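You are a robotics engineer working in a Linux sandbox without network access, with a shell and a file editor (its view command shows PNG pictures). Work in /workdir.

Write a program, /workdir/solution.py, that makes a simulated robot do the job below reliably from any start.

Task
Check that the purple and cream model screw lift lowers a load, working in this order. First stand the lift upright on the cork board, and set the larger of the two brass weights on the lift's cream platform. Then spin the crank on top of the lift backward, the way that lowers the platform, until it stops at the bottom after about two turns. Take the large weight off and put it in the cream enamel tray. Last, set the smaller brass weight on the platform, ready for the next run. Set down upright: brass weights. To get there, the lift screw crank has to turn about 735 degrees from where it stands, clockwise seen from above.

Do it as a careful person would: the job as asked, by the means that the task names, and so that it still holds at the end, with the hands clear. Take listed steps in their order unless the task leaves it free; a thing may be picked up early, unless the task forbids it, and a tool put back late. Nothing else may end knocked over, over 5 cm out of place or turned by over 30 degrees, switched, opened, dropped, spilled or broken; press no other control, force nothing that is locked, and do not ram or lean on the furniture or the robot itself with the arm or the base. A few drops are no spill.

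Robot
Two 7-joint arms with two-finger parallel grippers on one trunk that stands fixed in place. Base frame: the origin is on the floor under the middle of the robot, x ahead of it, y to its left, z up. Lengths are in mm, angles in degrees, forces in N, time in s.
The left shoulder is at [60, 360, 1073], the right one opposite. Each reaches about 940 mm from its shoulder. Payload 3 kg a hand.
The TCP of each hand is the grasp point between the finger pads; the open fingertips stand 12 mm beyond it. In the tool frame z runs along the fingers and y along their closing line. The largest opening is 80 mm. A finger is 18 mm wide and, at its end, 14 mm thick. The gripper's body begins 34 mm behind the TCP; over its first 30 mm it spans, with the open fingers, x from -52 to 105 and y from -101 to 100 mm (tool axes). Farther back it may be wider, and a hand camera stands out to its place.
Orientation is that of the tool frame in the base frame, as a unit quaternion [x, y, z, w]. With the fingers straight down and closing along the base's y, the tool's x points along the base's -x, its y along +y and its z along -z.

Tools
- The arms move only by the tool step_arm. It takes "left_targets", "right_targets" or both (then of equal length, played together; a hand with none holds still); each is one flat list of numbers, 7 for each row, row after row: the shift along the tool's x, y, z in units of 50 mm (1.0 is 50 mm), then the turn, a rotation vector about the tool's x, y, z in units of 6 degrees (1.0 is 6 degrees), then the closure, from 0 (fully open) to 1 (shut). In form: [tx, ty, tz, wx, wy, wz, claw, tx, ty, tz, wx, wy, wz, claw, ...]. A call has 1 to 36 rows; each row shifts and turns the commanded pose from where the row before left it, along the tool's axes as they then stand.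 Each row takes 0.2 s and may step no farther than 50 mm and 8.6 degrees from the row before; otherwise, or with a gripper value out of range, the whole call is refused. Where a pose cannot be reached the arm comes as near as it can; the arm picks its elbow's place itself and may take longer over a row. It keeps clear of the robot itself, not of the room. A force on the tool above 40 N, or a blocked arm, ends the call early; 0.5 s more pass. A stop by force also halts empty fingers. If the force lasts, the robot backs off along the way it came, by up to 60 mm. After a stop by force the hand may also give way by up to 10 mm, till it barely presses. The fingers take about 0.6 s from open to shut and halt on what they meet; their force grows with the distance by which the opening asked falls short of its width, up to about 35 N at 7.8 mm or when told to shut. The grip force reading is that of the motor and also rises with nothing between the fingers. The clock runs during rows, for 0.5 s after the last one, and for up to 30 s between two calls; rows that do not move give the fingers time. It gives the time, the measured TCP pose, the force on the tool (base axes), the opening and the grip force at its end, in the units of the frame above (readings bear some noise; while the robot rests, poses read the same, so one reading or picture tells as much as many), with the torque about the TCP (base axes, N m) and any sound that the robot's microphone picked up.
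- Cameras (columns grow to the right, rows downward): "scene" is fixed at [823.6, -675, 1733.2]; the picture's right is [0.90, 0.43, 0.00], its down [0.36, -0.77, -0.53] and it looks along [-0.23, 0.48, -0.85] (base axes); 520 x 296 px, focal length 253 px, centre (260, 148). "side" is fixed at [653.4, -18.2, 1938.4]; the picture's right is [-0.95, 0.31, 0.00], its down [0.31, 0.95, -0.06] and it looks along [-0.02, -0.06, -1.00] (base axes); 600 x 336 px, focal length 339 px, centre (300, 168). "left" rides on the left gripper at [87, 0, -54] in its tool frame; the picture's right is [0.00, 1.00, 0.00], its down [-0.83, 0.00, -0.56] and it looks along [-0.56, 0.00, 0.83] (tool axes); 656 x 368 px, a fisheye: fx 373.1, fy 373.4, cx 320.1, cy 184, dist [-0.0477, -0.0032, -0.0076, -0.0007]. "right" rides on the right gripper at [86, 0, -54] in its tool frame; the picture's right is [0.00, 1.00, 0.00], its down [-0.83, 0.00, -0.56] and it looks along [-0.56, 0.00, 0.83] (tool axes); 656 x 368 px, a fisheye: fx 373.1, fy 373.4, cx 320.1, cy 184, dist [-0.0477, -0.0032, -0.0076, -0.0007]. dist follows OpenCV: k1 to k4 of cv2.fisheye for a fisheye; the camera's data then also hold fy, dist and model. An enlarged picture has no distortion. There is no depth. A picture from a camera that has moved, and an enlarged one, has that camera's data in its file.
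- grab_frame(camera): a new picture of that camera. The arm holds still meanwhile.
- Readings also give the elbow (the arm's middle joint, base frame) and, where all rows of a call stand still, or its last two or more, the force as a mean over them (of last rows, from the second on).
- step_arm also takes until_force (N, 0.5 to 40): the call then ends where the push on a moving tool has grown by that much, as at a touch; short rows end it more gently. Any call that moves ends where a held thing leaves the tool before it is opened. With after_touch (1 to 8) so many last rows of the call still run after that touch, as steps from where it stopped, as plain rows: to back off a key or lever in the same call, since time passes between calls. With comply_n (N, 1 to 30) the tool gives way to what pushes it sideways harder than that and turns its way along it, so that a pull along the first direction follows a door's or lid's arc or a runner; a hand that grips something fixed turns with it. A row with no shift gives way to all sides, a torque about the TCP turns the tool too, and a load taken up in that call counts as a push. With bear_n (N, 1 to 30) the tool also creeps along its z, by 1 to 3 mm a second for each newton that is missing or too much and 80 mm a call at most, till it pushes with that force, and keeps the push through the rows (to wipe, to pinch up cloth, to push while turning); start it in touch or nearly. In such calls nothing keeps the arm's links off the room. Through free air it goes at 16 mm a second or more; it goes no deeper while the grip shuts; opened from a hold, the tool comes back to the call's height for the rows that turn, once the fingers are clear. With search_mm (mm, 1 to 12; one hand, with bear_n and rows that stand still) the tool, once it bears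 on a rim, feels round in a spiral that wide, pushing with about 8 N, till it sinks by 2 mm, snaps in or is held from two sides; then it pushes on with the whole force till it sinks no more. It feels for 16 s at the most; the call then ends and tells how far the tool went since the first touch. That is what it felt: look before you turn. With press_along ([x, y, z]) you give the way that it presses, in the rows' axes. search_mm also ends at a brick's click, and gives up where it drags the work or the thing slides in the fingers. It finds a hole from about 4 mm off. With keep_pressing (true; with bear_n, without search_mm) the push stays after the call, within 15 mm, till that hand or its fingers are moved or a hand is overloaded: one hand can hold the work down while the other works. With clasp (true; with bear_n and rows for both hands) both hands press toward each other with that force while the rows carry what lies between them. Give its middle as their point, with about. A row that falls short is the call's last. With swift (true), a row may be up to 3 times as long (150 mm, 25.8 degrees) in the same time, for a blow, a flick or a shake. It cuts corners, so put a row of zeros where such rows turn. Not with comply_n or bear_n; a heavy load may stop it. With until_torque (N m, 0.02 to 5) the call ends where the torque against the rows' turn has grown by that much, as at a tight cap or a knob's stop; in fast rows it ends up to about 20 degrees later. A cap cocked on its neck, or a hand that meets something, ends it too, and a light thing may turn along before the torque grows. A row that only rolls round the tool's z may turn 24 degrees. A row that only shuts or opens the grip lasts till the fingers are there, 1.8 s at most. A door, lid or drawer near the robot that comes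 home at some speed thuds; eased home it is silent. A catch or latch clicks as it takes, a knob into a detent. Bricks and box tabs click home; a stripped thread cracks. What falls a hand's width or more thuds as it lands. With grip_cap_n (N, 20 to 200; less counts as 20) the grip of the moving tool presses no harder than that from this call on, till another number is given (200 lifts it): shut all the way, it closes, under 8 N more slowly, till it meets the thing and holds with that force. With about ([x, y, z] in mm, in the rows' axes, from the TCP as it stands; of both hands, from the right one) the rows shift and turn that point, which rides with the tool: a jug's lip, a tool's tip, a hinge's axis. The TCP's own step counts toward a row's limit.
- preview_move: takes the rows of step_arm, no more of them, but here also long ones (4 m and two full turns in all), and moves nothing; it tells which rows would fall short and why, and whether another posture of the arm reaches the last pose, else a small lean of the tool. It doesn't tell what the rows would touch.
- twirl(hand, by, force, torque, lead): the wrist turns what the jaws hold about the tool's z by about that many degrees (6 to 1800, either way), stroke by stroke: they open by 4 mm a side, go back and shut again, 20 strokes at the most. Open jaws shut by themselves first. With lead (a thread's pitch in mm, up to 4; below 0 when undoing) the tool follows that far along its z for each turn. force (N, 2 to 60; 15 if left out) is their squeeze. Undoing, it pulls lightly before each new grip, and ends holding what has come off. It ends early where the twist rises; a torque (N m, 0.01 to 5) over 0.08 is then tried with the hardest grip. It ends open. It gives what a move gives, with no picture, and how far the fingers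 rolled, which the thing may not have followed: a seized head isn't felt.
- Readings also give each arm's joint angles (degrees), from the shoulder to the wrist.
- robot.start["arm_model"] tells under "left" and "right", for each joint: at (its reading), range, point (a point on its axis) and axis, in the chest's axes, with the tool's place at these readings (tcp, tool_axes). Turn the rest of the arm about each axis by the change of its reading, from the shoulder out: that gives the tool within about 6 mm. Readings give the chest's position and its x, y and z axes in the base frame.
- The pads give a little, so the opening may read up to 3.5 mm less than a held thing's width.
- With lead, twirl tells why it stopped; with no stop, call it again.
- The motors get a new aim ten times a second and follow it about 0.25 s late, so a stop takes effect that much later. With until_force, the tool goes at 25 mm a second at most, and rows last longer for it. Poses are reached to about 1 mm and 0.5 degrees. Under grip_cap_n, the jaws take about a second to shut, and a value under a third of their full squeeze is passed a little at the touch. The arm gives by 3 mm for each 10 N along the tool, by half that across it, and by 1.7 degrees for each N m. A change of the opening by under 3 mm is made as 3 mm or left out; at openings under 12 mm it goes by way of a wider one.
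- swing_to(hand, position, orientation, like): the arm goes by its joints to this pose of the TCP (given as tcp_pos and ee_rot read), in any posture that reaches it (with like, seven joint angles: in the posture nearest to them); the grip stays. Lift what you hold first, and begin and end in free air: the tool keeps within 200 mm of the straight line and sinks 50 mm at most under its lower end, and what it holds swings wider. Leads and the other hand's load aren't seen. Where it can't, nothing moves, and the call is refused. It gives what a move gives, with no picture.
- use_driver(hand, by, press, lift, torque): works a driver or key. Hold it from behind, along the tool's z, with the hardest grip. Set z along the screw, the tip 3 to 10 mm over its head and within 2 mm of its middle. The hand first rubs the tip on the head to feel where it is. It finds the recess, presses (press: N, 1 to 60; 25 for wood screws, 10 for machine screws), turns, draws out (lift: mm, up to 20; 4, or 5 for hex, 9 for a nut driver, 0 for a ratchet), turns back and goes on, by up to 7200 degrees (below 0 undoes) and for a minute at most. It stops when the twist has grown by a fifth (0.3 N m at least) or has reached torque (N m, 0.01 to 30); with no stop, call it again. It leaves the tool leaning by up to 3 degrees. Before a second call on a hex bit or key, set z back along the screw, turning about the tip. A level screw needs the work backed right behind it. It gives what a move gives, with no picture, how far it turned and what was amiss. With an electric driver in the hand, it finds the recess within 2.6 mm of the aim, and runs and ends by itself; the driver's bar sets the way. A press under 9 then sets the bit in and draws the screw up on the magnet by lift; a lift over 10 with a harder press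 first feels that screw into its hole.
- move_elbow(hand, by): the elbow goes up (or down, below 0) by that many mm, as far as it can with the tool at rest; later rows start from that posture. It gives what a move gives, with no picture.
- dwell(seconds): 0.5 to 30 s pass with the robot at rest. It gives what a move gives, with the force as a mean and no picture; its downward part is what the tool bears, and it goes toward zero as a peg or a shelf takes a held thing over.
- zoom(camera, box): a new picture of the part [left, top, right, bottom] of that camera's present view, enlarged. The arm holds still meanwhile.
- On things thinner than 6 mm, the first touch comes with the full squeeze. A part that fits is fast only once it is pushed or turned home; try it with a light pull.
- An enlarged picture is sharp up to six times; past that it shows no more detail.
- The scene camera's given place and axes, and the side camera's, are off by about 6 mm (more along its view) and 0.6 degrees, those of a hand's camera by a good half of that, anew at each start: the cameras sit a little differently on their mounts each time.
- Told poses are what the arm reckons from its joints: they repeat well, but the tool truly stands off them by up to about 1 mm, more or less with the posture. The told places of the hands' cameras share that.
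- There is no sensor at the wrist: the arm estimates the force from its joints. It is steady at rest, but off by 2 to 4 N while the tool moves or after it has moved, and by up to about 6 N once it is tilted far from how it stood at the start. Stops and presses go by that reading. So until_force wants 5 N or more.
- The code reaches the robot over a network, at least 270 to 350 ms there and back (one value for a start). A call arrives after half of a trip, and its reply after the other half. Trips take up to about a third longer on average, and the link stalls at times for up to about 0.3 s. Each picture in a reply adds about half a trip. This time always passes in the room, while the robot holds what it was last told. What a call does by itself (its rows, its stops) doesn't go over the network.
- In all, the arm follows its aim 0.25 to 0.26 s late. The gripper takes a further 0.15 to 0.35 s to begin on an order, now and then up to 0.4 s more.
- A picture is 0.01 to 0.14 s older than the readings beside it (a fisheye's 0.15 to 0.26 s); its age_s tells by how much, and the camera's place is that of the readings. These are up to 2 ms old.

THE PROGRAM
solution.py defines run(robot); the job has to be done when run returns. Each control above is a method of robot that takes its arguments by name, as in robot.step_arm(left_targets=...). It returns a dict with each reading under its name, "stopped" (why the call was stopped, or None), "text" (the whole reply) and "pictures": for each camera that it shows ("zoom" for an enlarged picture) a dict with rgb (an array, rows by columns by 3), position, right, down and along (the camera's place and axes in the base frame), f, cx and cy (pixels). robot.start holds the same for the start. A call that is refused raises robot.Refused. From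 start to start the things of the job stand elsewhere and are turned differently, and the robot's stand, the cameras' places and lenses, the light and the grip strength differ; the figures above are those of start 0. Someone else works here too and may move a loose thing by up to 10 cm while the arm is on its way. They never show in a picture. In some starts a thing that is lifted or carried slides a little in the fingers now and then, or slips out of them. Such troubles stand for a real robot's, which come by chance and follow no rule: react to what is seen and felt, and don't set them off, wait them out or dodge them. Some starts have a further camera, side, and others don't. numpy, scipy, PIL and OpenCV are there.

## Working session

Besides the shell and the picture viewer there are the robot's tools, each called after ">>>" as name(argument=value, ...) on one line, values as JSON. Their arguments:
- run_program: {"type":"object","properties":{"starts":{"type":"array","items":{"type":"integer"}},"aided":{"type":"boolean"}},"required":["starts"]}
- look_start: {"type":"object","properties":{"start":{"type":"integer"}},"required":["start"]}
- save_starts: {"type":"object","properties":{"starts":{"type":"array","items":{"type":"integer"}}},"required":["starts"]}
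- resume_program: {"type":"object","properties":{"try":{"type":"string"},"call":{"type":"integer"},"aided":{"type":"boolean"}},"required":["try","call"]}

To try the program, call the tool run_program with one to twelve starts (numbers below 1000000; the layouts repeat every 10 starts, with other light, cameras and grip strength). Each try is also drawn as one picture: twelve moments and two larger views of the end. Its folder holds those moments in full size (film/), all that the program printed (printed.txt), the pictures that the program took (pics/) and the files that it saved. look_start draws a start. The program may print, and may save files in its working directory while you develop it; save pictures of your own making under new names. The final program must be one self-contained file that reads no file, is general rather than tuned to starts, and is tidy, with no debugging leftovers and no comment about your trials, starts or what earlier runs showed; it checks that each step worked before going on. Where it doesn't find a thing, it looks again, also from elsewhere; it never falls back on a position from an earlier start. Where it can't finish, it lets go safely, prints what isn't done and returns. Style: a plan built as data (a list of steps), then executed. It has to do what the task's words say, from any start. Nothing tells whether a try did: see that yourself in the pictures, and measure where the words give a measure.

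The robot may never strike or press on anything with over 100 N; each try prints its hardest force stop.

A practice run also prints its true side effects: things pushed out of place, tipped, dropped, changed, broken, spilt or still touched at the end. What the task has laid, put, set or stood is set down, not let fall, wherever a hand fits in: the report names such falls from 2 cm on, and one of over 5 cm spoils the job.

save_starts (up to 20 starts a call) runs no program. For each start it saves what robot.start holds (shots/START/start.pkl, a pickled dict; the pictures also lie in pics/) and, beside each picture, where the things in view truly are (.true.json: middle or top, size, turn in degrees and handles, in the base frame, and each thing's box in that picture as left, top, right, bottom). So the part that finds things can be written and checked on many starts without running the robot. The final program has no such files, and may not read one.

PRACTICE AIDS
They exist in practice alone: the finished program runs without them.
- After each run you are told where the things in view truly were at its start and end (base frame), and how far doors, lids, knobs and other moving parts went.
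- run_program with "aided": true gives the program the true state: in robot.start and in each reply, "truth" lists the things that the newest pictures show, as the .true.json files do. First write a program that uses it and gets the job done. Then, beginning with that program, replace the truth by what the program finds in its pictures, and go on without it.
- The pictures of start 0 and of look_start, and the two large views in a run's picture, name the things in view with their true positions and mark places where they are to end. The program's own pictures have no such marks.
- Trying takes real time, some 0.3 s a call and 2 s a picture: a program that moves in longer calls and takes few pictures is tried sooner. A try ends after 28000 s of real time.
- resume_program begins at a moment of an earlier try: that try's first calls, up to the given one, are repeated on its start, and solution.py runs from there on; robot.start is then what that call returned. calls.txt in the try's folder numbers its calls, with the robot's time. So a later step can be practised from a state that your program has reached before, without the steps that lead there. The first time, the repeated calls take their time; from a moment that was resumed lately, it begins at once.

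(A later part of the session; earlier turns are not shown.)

View /workdir/runs/006_start1/film.png

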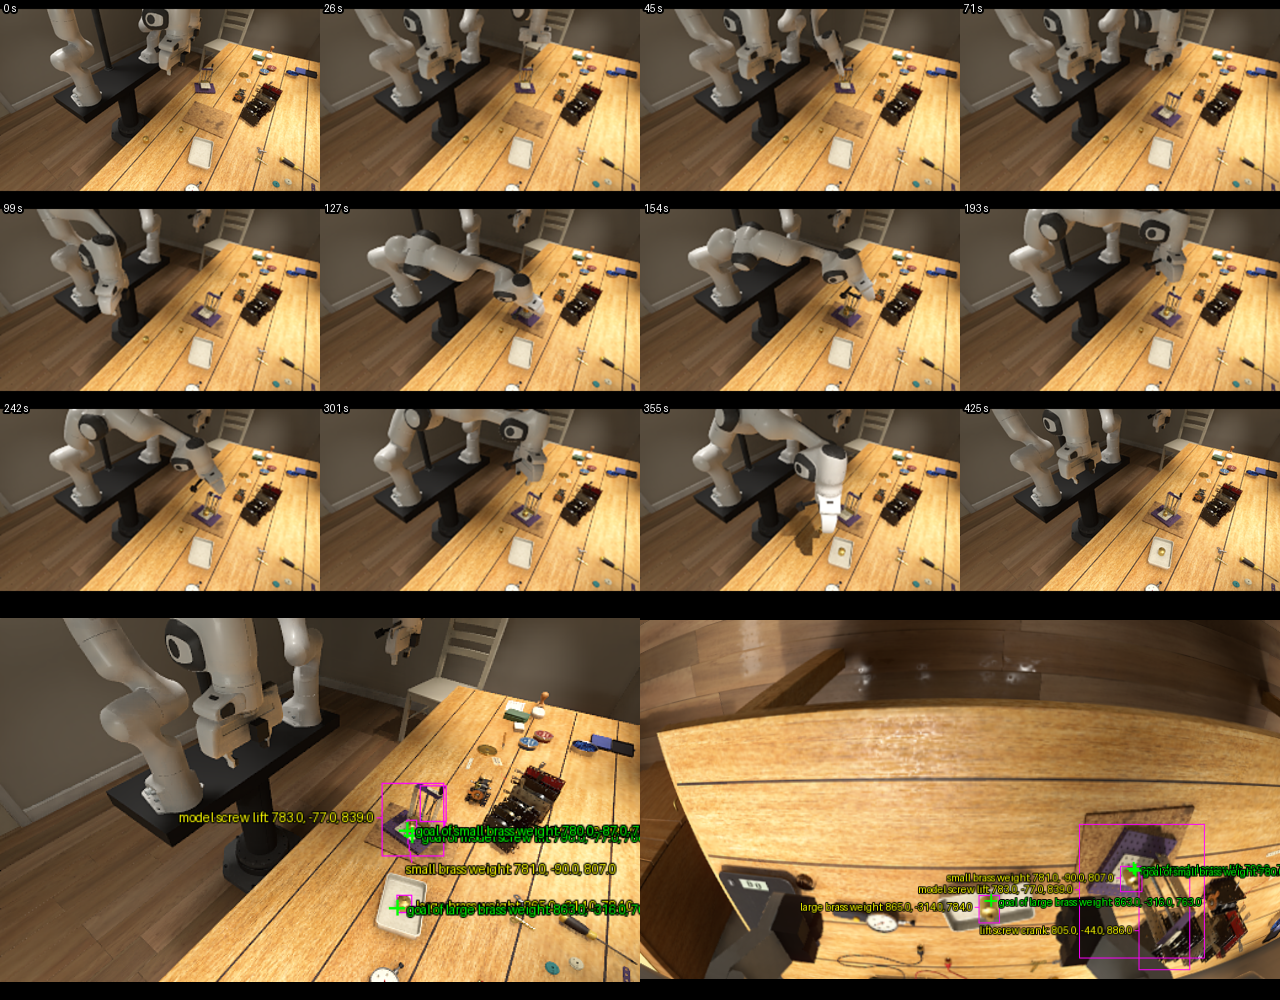

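```bash
cd /workdir; wc -l dev/p*.py; cat dev/dbg.py; cat dev/build.sh
```

```text
  155 dev/p1_base.py
  371 dev/p2_sight.py
  179 dev/p3_arm.py
  210 dev/p4_scene.py
  380 dev/p5_job.py
 1295 total


# ======== dev wrapper
import pickle, time, traceback, builtins
np.set_printoptions(precision=1, suppress=True, linewidth=250)
_state = dict(clock=0, n=0, T={}, calls=0)
def _log(*a):
    open('log.txt', 'a').write(f"[{_state['calls']:3d} {_state['clock']:6.1f}] " + ' '.join(str(x) for x in a) + '\n')
def print(*a):
    _log('PRINT', *a); builtins.print(*a)
def _fmt(x):
    if isinstance(x, Thing): return x.name + ('' if x in THINGS else '(lying)')
    if isinstance(x, Hand): return x.side
    if isinstance(x, (Pose, Place)): return f"({np.round(x.at, 1)} " + ' '.join(f'{v:.1f}' for v in x[1:]) + ')'
    if isinstance(x, Sighting): return f"{x.score:.2f}{_fmt(x.place)}"
    if isinstance(x, Transfer): return f"T{x.cost:.1f} {x.hand.side} g{_fmt(x.grip)} take{_fmt(x.take)} put{_fmt(x.put)}"
    if isinstance(x, (float, np.floating)): return f'{x:.2f}'
    if isinstance(x, (list, tuple)): return '[' + ' '.join(_fmt(y) for y in x[:8]) + ']'
    if isinstance(x, (View, Scene, Job)) or callable(x): return ''
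    return str(x)
def _truth(rep):
    T = _state['T']
    for t in rep.get('truth') or []:
        k = t['name'] + ('.top' if 'top' in t else ''); new = t.get('centre', t.get('top'))
        if k in T and any(w in k for w in ('model screw', 'cork', 'weight', 'tray')):
            old = T[k].get('centre', T[k].get('top'))
            if np.linalg.norm(np.subtract(old, new)) > 2.5 or T[k].get('tilt') != t.get('tilt'): _log('   TRUTH', k, old, '->', new, t['yaw'], 'tilt', t.get('tilt'))
        if k == 'lift screw crank' and k in T and abs(T[k]['now'] - t['now']) > 1: _log('   TRUTH crank', t['now'])
        T[k] = t
class _Proxy:
    def __init__(self, robot): self._r = robot; self.start = robot.start; self.Refused = robot.Refused; _truth(robot.start)
    def __getattr__(self, name):
        def call(**kw):
            rep = getattr(self._r, name)(**kw); _state['calls'] += 1; _state['clock'] = rep.get('clock', _state['clock']); _truth(rep)
            if name == 'step_arm':
                side = 'left' if 'left_targets' in kw else 'right'; rows = np.reshape(kw[side + '_targets'], (-1, 7))
                if rep['stopped'] or rows[-1, 6] == 1 and not rows[:, :6].any() or 'until_force' in kw or any(w in rep['text'] for w in ('thud', 'heard', 'sound')):
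                    _log('   arm', side, len(rows), {k: v for k, v in kw.items() if 'targets' not in k}, 'stop:', rep['stopped'], rep[side + '_tcp_pos'], 'F', rep[side + '_contact_force'], 'o', rep[side + '_opening'], 'J', np.round(rep[side + '_joint angles']).astype(int), rep.get('sound', ''))
            if name == 'preview_move' and 'fall short' in rep['text']: _log('   preview', rep['text'][:500])
            return rep
        return call
def _trace(owner, name, before=False, args=True, result=_fmt):
    f = getattr(owner, name) if owner else globals()[name]
    def g(*a, **k):
        if before: _log(name, *(_fmt(x) for x in a))
        t = time.process_time(); r = f(*a, **k)
        if not before: _log('  ' + name, *((_fmt(x) for x in a) if args else ()), '->', result(r), f'{time.process_time() - t:.1f}s' if time.process_time() - t > 1.5 else '')
        return r
    setattr(owner, name, g) if owner else globals().__setitem__(name, g)
for _n in ('find', 'sag'): _trace(Job, _n)
for _n in ('carry', 'set_down', 'let_go'): _trace(Job, _n, before=True)
for _n in ('crank_travel', 'knob_grip', 'sight_shifted'): _trace(None, _n, args=False)
_trace(None, 'fit_lift', args=False)
_trace(None, 'route', args=False, result=lambda r: 'ok' if r else None)
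_trace(None, 'transfers', args=False, result=lambda r: [round(t.cost, 1) for t in r[:6]])
_trace(Job, 'perform', before=True)
_sight = sight
def sight(view, thing, near, play):
    r = _sight(view, thing, near, play)
    if play in (110, 35) and (thing in (LIFT, BOARD, TRAY) or _state.get('v')): _log('    sight', _fmt(thing), _fmt(r))
    return r
_best_of = best_of
_look = Hand.look
def _look2(self, target=None, radius=0):
    v = _look(self, target, radius); _state['n'] += 1
    pickle.dump(dict(pic=v.picture, axes=v.tool_axes, pose=tuple(self.pose), side=self.side, truth=dict(_state['T']), opening=self.read('opening'), mount=self.mount, wood=self.wood), open(f"c{_state['calls']:03d}.pkl", 'wb'))
    return v
Hand.look = _look2
_run = run
def run(robot):
    try: _run(_Proxy(robot))
    except Exception: _log(traceback.format_exc()); raise
    _log('END cpu %.0f' % time.process_time())
#!/bin/bash
cd /workdir && cat dev/p1_base.py dev/p2_sight.py dev/p3_arm.py dev/p4_scene.py dev/p5_job.py "$@" > solution.py && python -c "exec(open('solution.py').read())" && wc -l solution.py
```

```bash
cd /workdir; cat dev/p1_base.py dev/p2_sight.py
```

```text
"""Test run of the model screw lift.

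The left hand stands the lift on the cork board. The right hand loads it, cranks it down in short
strokes, and changes the weights. All is found with the hands' cameras. PLAN, at the end, lists the
steps. Lengths are in mm, angles in degrees, forces in N.
"""
import itertools
from dataclasses import dataclass
from typing import Callable, NamedTuple

import cv2
import numpy as np
from scipy.optimize import least_squares
from scipy.spatial import KDTree
from scipy.spatial.transform import Rotation

UP = np.array([0.0, 0.0, 1.0])


class Setback(Exception):
    """An action did not come out as planned; its step may be tried again."""


# ---------------------------------------------------------------- geometry

def vec(*values):
    return np.array(values, float)


def turn_z(angle):
    c, s = np.cos(np.radians(angle)), np.sin(np.radians(angle))
    return np.array([[c, -s, 0], [s, c, 0], [0, 0, 1]])


def heading(angle):
    return turn_z(angle)[:, 0]


def bearing(vector):
    return float(np.degrees(np.arctan2(vector[1], vector[0])))


def wrap(angle, around=0.0):
    return (angle - around + 180) % 360 - 180 + around


def gap(a, b):
    """Horizontal distance of two points."""
    return float(np.hypot(a[0] - b[0], a[1] - b[1]))


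def grid(*axes):
    return np.array(list(itertools.product(*axes)), float)


def rectangle(length, width, z=0.0, y=0.0):
    return np.array([[i * length / 2, y + j * width / 2, z] for i, j in ((-1, -1), (1, -1), (1, 1), (-1, 1))])


def prism(outline, low, high):
    return np.vstack([outline + low * UP, outline + high * UP])


def cylinder(width, low, high):
    return prism(np.array([heading(angle) * width / 2 for angle in range(0, 360, 15)]), low, high)


class Place(NamedTuple):
    """Where a thing stands: the middle of its foot, and its turn about the vertical."""
    at: np.ndarray
    yaw: float = 0.0

    def world(self, points):
        return np.asarray(points, float) @ turn_z(self.yaw).T + self.at

    def local(self, points):
        return (np.asarray(points, float) - self.at) @ turn_z(self.yaw)

    def moved(self, shift):
        return self._replace(at=self.at + shift)


class Box(NamedTuple):
    """An upright block in a thing's own frame, from its lowest to its highest corner."""
    low: np.ndarray
    high: np.ndarray

    @classmethod
    def around(cls, points):
        return cls(np.min(points, axis=0), np.max(points, axis=0))

    def distance(self, points):
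        outside = np.maximum(self.low - points, points - self.high)
        return np.linalg.norm(np.maximum(outside, 0), axis=-1) + np.minimum(outside.max(axis=-1), 0)

    def margin(self, points):
        """How far the points all stay inside the block's outline, seen from above."""
        return float(np.minimum(points - self.low, self.high - points)[..., :2].min())

    def points(self, spacing):
        return grid(*(np.linspace(a, b, int((b - a) / spacing) + 2) for a, b in zip(self.low, self.high)))


def block(size, low, high, x=0.0, y=0.0):
    return Box.around(prism(rectangle(*size), low, high) + [x, y, 0])


class Pose(NamedTuple):
    """A hand's pose with a level closing line: the fingers lean by tilt from straight down toward yaw."""
    at: np.ndarray
    yaw: float
    tilt: float

    @property
    def axes(self):
        c, s = np.cos(np.radians(self.tilt)), np.sin(np.radians(self.tilt))
        return turn_z(self.yaw) @ np.array([[-c, 0, s], [0, 1, 0], [-s, 0, -c]])

    def world(self, points):
        return points @ self.axes.T + self.at

    def moved(self, shift):
        return self._replace(at=self.at + shift)

    def backed(self, distance):
        return self.moved(-distance * self.axes[:, 2])

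    def at_height(self, z):
        return self._replace(at=vec(self.at[0], self.at[1], z))

    def turned(self, angle, centre):
        return Pose(centre + turn_z(angle) @ (self.at - centre), self.yaw + angle, self.tilt)

    def toward(self, other, part):
        return Pose(*(a + (b - a) * part for a, b in zip(self, other)))

    def on(self, place):
        """This pose, given in a thing's frame, with the thing at that place."""
        return Pose(place.world(self.at), place.yaw + self.yaw, self.tilt)

    def carries(self, grip):
        """The place of a thing that a hand in this pose holds by that grip."""
        yaw = self.yaw - grip.yaw
        return Place(self.at - turn_z(yaw) @ grip.at, yaw)


def between(poses, step, turn):
    """Poses from the first through the others, no more than step and turn apart; the first is left out."""
    path = []
    for start, end in itertools.pairwise(poses):
        count = max(np.linalg.norm(end.at - start.at) / step,
                    np.hypot(end.yaw - start.yaw, end.tilt - start.tilt) / turn)
        count = int(np.ceil(count - 1e-6))
        path += [start.toward(end, k / count) for k in range(1, count + 1)]
    return path


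# ---------------------------------------------------------------- pictures

def blur(image, sigma):
    return cv2.GaussianBlur(image, (0, 0), sigma)


def disc(radius):
    return cv2.getStructuringElement(cv2.MORPH_ELLIPSE, (2 * radius + 1,) * 2)


def sample(image, pixels):
    """The image's values at pixels [..., (column, row)]; zero outside."""
    flat = pixels.reshape(-1, pixels.shape[-2], 2).astype(np.float32)
    values = cv2.remap(image, flat, None, cv2.INTER_LINEAR, borderValue=0)
    return values.reshape(pixels.shape[:-1] + image.shape[2:])


def ramp(value, low, high):
    """-0.5 at low or beyond, 0.5 at high or beyond."""
    return np.clip((value - low) / (high - low), 0, 1) - 0.5


def wood_colour(rgb):
    """The logarithm of the bench's colour in a wide picture: the reference for all other colours."""
    logs = np.log(np.asarray(rgb, np.float32).reshape(-1, 3) + 8)
    warmth = logs[:, 0] - logs[:, 2]
    wooden = (warmth > 0.5) & (warmth < 1.5) & (logs[:, 0] > np.percentile(logs[:, 0], 50))
    return np.median(logs[wooden] if wooden.sum() > 1000 else logs, axis=0)


class View:
    """A hand camera's picture. The mount is the camera's error in tool axes: shift, then turn."""

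    def __init__(self, picture, tool_axes, mount, wood):
        self.picture, self.tool_axes, self.mount, self.wood = picture, tool_axes, mount, wood
        self.image = np.asarray(picture["rgb"], np.float32)
        self.seen = np.ones(self.image.shape[:2], np.float32)
        told = np.array([picture["right"], picture["down"], picture["along"]], float).T
        self.told_axes = Rotation.from_matrix(told).as_matrix()
        self.focal = vec(picture["f"], picture.get("fy", picture["f"]))
        self.centre = vec(picture["cx"], picture["cy"])

    def camera(self, mount=None):
        mount = self.mount if mount is None else mount
        turn = Rotation.from_rotvec(self.tool_axes @ mount[3:], degrees=True).as_matrix()
        return self.picture["position"] + self.tool_axes @ mount[:3], turn @ self.told_axes

    def project(self, points, mount=None):
        position, axes = self.camera(mount)
        local = (points - position) @ axes
        aside = np.linalg.norm(local[..., :2], axis=-1, keepdims=True) + 1e-9
        angle = np.minimum(np.arctan2(aside, local[..., 2:]), 1.4)
        if self.picture.get("model") == "fisheye":
            radius = angle * np.polyval([*self.picture["dist"][::-1], 1], angle ** 2)
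        else:
            radius = np.tan(angle)
        return self.centre + self.focal * radius * local[..., :2] / aside

    def on_level(self, pixel, z):
        """The point at height z that a pixel of an undistorted view shows."""
        position, axes = self.camera()
        ray = axes @ np.append((pixel - self.centre) / self.focal, 1)
        return position + ray * (z - position[2]) / ray[2]

    def paint(self, image, points, value):
        """Fills the outline of a convex body."""
        hull = cv2.convexHull(np.round(self.project(points) * 8).astype(np.int32))
        cv2.fillConvexPoly(image, hull, value, shift=3)

    def hide(self, bodies):
        for points in bodies:
            self.paint(self.seen, points, 0)

    def facing(self, point, radius, scale):
        """An undistorted view centred on the point: radius mm to each side, at scale mm a pixel."""
        position, axes = self.camera()
        distance = np.linalg.norm(point - position)
        turn = Rotation.align_vectors([(point - position) @ axes / distance], [UP])[0].as_matrix()
        half, focal = int(radius / scale), distance / scale
        columns, rows = np.meshgrid(*[np.arange(-half, half + 1) / focal] * 2)
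        pixels = self.project(position + np.stack([columns, rows, np.ones_like(rows)], axis=-1) @ (axes @ turn).T)
        source = blur(self.image, max(0.3, 0.45 * self.focal[0] / focal))
        right, down, along = (self.told_axes @ turn).T
        picture = dict(rgb=sample(source, pixels), f=focal, cx=half, cy=half,
                       position=self.picture["position"], right=right, down=down, along=along)
        close = View(picture, self.tool_axes, self.mount, self.wood)
        close.seen = sample(self.seen, pixels)
        return close

    # Colour maps: 0.5 where the material shows, -0.5 where it doesn't, 0 where nothing is seen.

    def tones(self, sigma=0.8):
        """Brightness, warmth and greenness of each pixel, over those of the bench's wood."""
        red, green, blue = cv2.split(np.log(blur(self.image, sigma) + 8) - self.wood)
        return green, red - blue, 2 * green - red - blue

    def purple(self):
        _, warmth, greenness = self.tones()
        return np.minimum(ramp(greenness, -0.17, -0.29), ramp(warmth, 0.25, 0.05)) * self.seen

    def brass(self):
        brightness, _, greenness = self.tones()
        glare = self.image[..., 1] > 235
        brass = np.minimum(ramp(greenness, 0.05, 0.2), ramp(brightness, -1.9, -1.5))
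        return np.where(glare, np.maximum(brass, 0), brass) * self.seen

    def cream(self):
        brightness, warmth, greenness = self.tones()
        pale = np.minimum(ramp(warmth, -0.25, -0.5), ramp(greenness, -0.29, -0.17))
        return np.minimum(pale, ramp(brightness, -1.3, -0.9)) * self.seen

    def black(self):
        brightness, warmth, _ = self.tones()
        return np.minimum(ramp(brightness, -0.9, -1.4), ramp(warmth, -0.1, -0.3)) * self.seen

    def cork(self):
        """Cork is darker than the wood, and speckled in all directions where wood has a grain."""
        brightness, warmth, greenness = self.tones(0.7)
        brown = (warmth > -0.3) & (np.abs(greenness) < 0.3) & (brightness > -1.3) & (self.seen > 0.9)
        if not brown.any():
            return np.zeros_like(self.seen)
        dx, dy = (np.clip(slope, -0.06, 0.06) for slope in np.gradient(brightness))
        xx, yy, xy = (blur(product, 4) for product in (dx * dx, dy * dy, dx * dy))
        speckle = cv2.erode(np.log(np.maximum((xx + yy) / 2 - np.hypot((xx - yy) / 2, xy), 1e-9)), disc(4))
        cork = (0.65 * ramp(speckle - np.percentile(speckle[brown], 30), 0.3, 1.5)
                + 0.35 * ramp(brightness - np.percentile(brightness[brown], 65), 0.05, -0.45))
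        return (np.where(brown, cork, -0.1) * self.seen).astype(np.float32)


# ---------------------------------------------------------------- the things
# Each is given in its own frame. The lift's x runs along its bridge, its y from platform to mast.

HOLE_PITCH = 12.7
BASE_SIZE, BASE_TOP = (140.0, 114.0), 13.0
MAST_SIZE, MAST_Y, MAST_TOP = (78.0, 25.4), 37.0, 141.0
PLATFORM_SIZE, PLATFORM_Y, PLATFORM_LOWEST = (63.5, 63.5), -11.3, 21.7
SCREW_LEAD, SCREW_TURNS = 8.0, 6
CRANK_TOP, CRANK_RADIUS, CRANK_WIDTH = 150.5, 34.0, 12.7   # at the bottom stop it points along x
KNOB_TOP, KNOB_WIDTH = 177.0, 12.0
BOARD_SIZE, BOARD_TOP = (240.0, 200.0), 8.0
TRAY_SIZE, TRAY_INSIDE, TRAY_FLOOR, TRAY_RIM = (150.0, 100.0), (136.0, 86.0), 3.0, 25.0

BASE_HOLES = grid(np.arange(-5, 6) * HOLE_PITCH, np.arange(-4, 5) * HOLE_PITCH, [BASE_TOP])
PLATFORM_HOLES = grid(np.arange(-2, 3) * HOLE_PITCH, np.arange(-2, 3) * HOLE_PITCH + PLATFORM_Y, [0])
CRANK_ARM = prism(rectangle(CRANK_RADIUS, CRANK_WIDTH), CRANK_TOP - 2, CRANK_TOP) + [CRANK_RADIUS / 2, 0, 0]
CRANK_KNOB = cylinder(KNOB_WIDTH, CRANK_TOP, KNOB_TOP) + [CRANK_RADIUS, 0, 0]


@dataclass(frozen=True, eq=False)
class Thing:
    name: str
    colour: Callable
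    shape: list             # convex parts, back to front: 1 shows the colour, -1 doesn't, 0 may
    period: int             # the turn after which it looks the same; 0 for a round thing
    scale: float            # mm a pixel to look at it in
    rim: float              # how much of its surroundings counts
    least_score: float
    grip_width: float = 0
    lying: "Thing" = None   # how it looks on its side, with its top along x

    @property
    def bounds(self):
        return Box.around(np.vstack([part for part, _ in self.shape]))


def brass_weight(name, width, shoulder, height):
    parts = [cylinder(width, 0, shoulder), cylinder(6, shoulder, height), cylinder(12, height - 7, height)]
    fallen = [part[:, [2, 0, 1]] + vec(-shoulder, 0, width) / 2 for part in parts]
    look = dict(name=name, colour=View.brass, scale=0.35, rim=3, least_score=0.42, grip_width=width)
    lying = Thing(shape=[(part, 1) for part in fallen], period=360, **look)
    return Thing(shape=[(part, 1) for part in parts], period=0, lying=lying, **look)


LIFT = Thing("lift", View.purple, [
    (prism(rectangle(*BASE_SIZE), 0, BASE_TOP), 1),
    (prism(rectangle(*PLATFORM_SIZE, y=PLATFORM_Y), PLATFORM_LOWEST, 40), 0),
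    (rectangle(40, 40, 30, PLATFORM_Y), -1),
    (prism(rectangle(*MAST_SIZE, y=MAST_Y), BASE_TOP, MAST_TOP), 0),
    (rectangle(*MAST_SIZE, MAST_TOP, MAST_Y), 1),
], period=360, scale=1.2, rim=10, least_score=0.55, grip_width=MAST_SIZE[1])
BOARD = Thing("cork board", View.cork, [(prism(rectangle(*BOARD_SIZE), 0, BOARD_TOP), 1)],
              period=180, scale=1.5, rim=24, least_score=0.4)
TRAY = Thing("tray", View.cream, [(np.vstack([rectangle(*TRAY_INSIDE), rectangle(*TRAY_SIZE, TRAY_RIM)]), 1)],
             period=180, scale=1.2, rim=10, least_score=0.55)
LARGE = brass_weight("large weight", 32.0, 28.0, 41.0)
SMALL = brass_weight("small weight", 25.0, 23.0, 36.0)
WEIGHTS = (LARGE, SMALL)
THINGS = (LIFT, BOARD, TRAY, LARGE, SMALL)


def platform_height(crank):
    """The platform's height over the lift's foot, with the crank so far from its bottom stop."""
    return PLATFORM_LOWEST + SCREW_LEAD * crank / 360


# ---------------------------------------------------------------- finding things in a view

class Sighting(NamedTuple):
    score: float
    place: Place


def best_of(sightings):
    return max(sightings, key=lambda sighting: sighting.score, default=Sighting(0, None))


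def stencil(view, shape, place, rim):
    """Weights that give the mean over the shape less the mean over a rim of so many pixels round it."""
    mask = np.zeros(view.seen.shape, np.uint8)
    for part, value in shape:
        view.paint(mask, place.world(part), value + 2)
    inside = mask == 3
    outside = (cv2.dilate(inside.astype(np.uint8), disc(rim)) > 0) & (mask == 0) | (mask == 1)
    return (inside / max(inside.sum(), 1) - outside / max(outside.sum(), 1)).astype(np.float32)


def contrast(view, colours, shape, place, rim):
    """How well a colour map shows the shape at that place, from -1 to 1, judged by the part in view."""
    weights = stencil(view, shape, place, rim)
    return float((colours * weights).sum() / max((np.abs(weights) * view.seen).sum() / 2, 0.35))


def close_view(view, thing, near, play):
    """An undistorted view of a thing within play mm of near, and the height that it is centred on."""
    low, high = thing.bounds
    middle = min((low[2] + high[2]) / 2, 40) * UP
    radius = 1.15 * np.linalg.norm(np.maximum(middle - low, high - middle)) + thing.rim
    return view.facing(near + middle, radius + play, thing.scale), middle


def match(view, thing, near, yaws, play):
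    """The thing's best fit within play mm of near, at the same height, and at one of the yaws."""
    close, middle = close_view(view, thing, near, play)
    colours, rim, edge = thing.colour(close), round(thing.rim / thing.scale), int(play / thing.scale)
    fits = []
    for yaw in yaws:
        weights = stencil(close, thing.shape, Place(near, yaw), rim)[edge:-edge, edge:-edge]
        _, score, _, corner = cv2.minMaxLoc(cv2.matchTemplate(colours, weights, cv2.TM_CCORR))
        found = close.on_level(close.centre + corner - edge, near[2] + middle[2])
        fits.append(Sighting(score, Place(found - middle, wrap(yaw))))
    place = best_of(fits).place
    return Sighting(contrast(close, colours, thing.shape, place, rim), place)


def sight(view, thing, near, play):
    """A rough match over all of a thing's turns, then finer ones."""
    found = match(view, thing, near, np.arange(0, thing.period or 1, 10), play)
    for span, step in ((10, 2.5), (2, 0.5)):
        if gap(found.place.at, near) > 4 * play:
            return Sighting(0, Place(near))
        yaws = found.place.yaw + np.arange(-span, span + step, step) if thing.period else [0]
        found = match(view, thing, found.place.at, yaws, 12 * thing.scale)
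    return found


def sight_shifted(view, thing, place, shifts):
    """The thing's best fit among shifts of a place; of like fits the least shifted one."""
    close, _ = close_view(view, thing, place.at, np.abs(shifts).max())
    colours, rim = thing.colour(close), round(thing.rim / thing.scale)
    return best_of(Sighting(contrast(close, colours, thing.shape, place.moved(shift), rim)
                            - 0.004 * np.linalg.norm(shift), place.moved(shift)) for shift in shifts)


def bench_map(view, colour, z, cell):
    """Points on the level z that the view shows well, and how much of a colour each shows, from 0 to 1."""
    position = view.camera()[0]
    xs, ys = np.arange(-100, 620, cell), np.arange(-480, 480, cell)
    points = np.stack(np.broadcast_arrays(position[0] + xs[:, None], position[1] + ys, z), axis=-1)
    return points, sample(colour(view) + view.seen / 2, view.project(points))


def search(view, thing, z):
    """Sightings at the spots where a wide view shows the most of a thing's colour, best first."""
    cell = 4
    low, high = thing.bounds
    size = int(min((high - low)[:2]) / cell)
    points, shown = bench_map(view, thing.colour, z + min(high[2] / 2, 15), cell)
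    shown = cv2.blur(shown, (size, size)) - cv2.blur(shown, (2 * size, 2 * size)) / 2
    sightings = []
    for _ in range(4):
        _, amount, _, (column, row) = cv2.minMaxLoc(shown)
        if amount > 0.1:
            sightings.append(sight(view, thing, vec(*points[row, column, :2], z), 10 + size * cell / 2))
            cv2.circle(shown, (column, row), size + 2, 0, -1)
    return sorted(sightings, key=lambda sighting: -sighting.score)


def dark_clutter(view, z):
    """Points on the bench where a wide view shows dark gear."""
    points, shown = bench_map(view, View.black, z, 5)
    return points[cv2.morphologyEx((shown > 0.5).astype(np.uint8), cv2.MORPH_OPEN, disc(2)) > 0]


def hole_strength(image, scale):
    """High at the middle of each dark dot the size of a hole."""
    return blur(image, 2.6 / scale) - blur(image, 1.2 / scale)


def base_holes(view, place):
    """The holes of the lift's base that the view shows: an undistorted view, the holes, their pixels."""
    scale = 0.5
    close = view.facing(place.at + BASE_TOP * UP, 105, scale)
    _, green, blue = cv2.split(close.image)
    purple = blur(close.purple(), 3 / scale) > 0
    strength = hole_strength(blue - 0.7 * green, scale) / (blur(blue, 4 / scale) + 8)
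    peaks = (strength == cv2.dilate(strength, np.ones((13, 13)))) & (strength > 0.035) & purple
    rows, columns = (index + 1 for index in np.nonzero(peaks[1:-1, 1:-1]))
    if len(rows) == 0:
        return close, BASE_HOLES[:0], np.zeros((0, 2))
    dots = np.stack([columns, rows], axis=1).astype(float)
    for axis, (down, right) in enumerate(((0, 1), (1, 0))):
        before, at, after = (strength[rows + k * down, columns + k * right] for k in (-1, 0, 1))
        dots[:, axis] += (before - after) / np.minimum(2 * (before - 2 * at + after), -1e-9)
    expected = close.project(place.world(BASE_HOLES))
    for tolerance in (5.0, 2.5, 1.2):
        distances = np.linalg.norm(expected[:, None] - dots[None], axis=2)
        paired = distances.min(axis=1) < tolerance / scale
        pixels = dots[distances.argmin(axis=1)][paired]
        if paired.sum() >= 8:
            warp, _ = cv2.findHomography(BASE_HOLES[paired, :2], pixels, cv2.LMEDS)
            if warp is not None:
                expected = cv2.perspectiveTransform(BASE_HOLES[None, :, :2], warp)[0]
    return close, BASE_HOLES[paired], pixels


def fit_lift(sets, guess):
    """The lift's place from sets of base holes, the camera's mount, and the misfit in pixels.

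    Sets from several sides give the mount anew; with one set it stays as it is."""
    mount, calibrate = sets[0][0].mount, len(sets) > 1
    mount_spread = vec(4, 4, 4, 0.4, 0.4, 0.4)

    def misfits(x):
        place, trial = Place(x[:3], x[3]), x[4:] if calibrate else mount
        errors = [(view.project(place.world(holes), trial) - pixels).ravel() for view, holes, pixels in sets]
        return np.concatenate(errors + [3 * trial / mount_spread])

    fit = least_squares(misfits, [*guess.at, guess.yaw, *(mount if calibrate else [])], loss="soft_l1", f_scale=3)
    return Place(fit.x[:3], wrap(fit.x[3])), fit.x[4:] if calibrate else mount, np.sqrt(np.mean(fit.fun[:-6] ** 2))


def crank_angle(view, lift):
    """The crank's angle from the lift's x, by its cream arm and black knob."""
    pivot = lift.world([0, MAST_Y, 0])
    close = view.facing(pivot + (CRANK_TOP + 10) * UP, 65, 0.5)
    cream, black = close.cream(), close.black()

    def score(angle):
        place = Place(pivot, lift.yaw + angle)
        return (contrast(close, cream, [(CRANK_ARM, 1), (CRANK_KNOB, 0)], place, 5)
                + 0.7 * contrast(close, black, [(CRANK_KNOB, 1)], place, 5))

    rough = max(range(0, 360, 5), key=score)
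    return float(max(rough + np.arange(-5, 5.5, 0.5), key=score))


def crank_travel(view, lift):
    """How far the crank is from its bottom stop: its angle, with whole turns by the platform's height."""
    scale = 0.5
    close = view.facing(lift.world([0, PLATFORM_Y, 35]), 75, scale)
    strength, cream = np.minimum(hole_strength(close.tones()[0], scale), 0.25), close.cream()

    def score(travel):
        height = platform_height(travel)
        holes = max(sample(strength, close.project(lift.world(PLATFORM_HOLES + (height + play) * UP))).mean()
                    for play in (-0.5, 0, 0.5, 1, 1.5))
        return 8 * holes + contrast(close, cream, [(rectangle(*PLATFORM_SIZE, height, PLATFORM_Y), 1)], lift, 8)

    return float(max(wrap(crank_angle(view, lift), 165) + 360 * np.arange(SCREW_TURNS), key=score))
```

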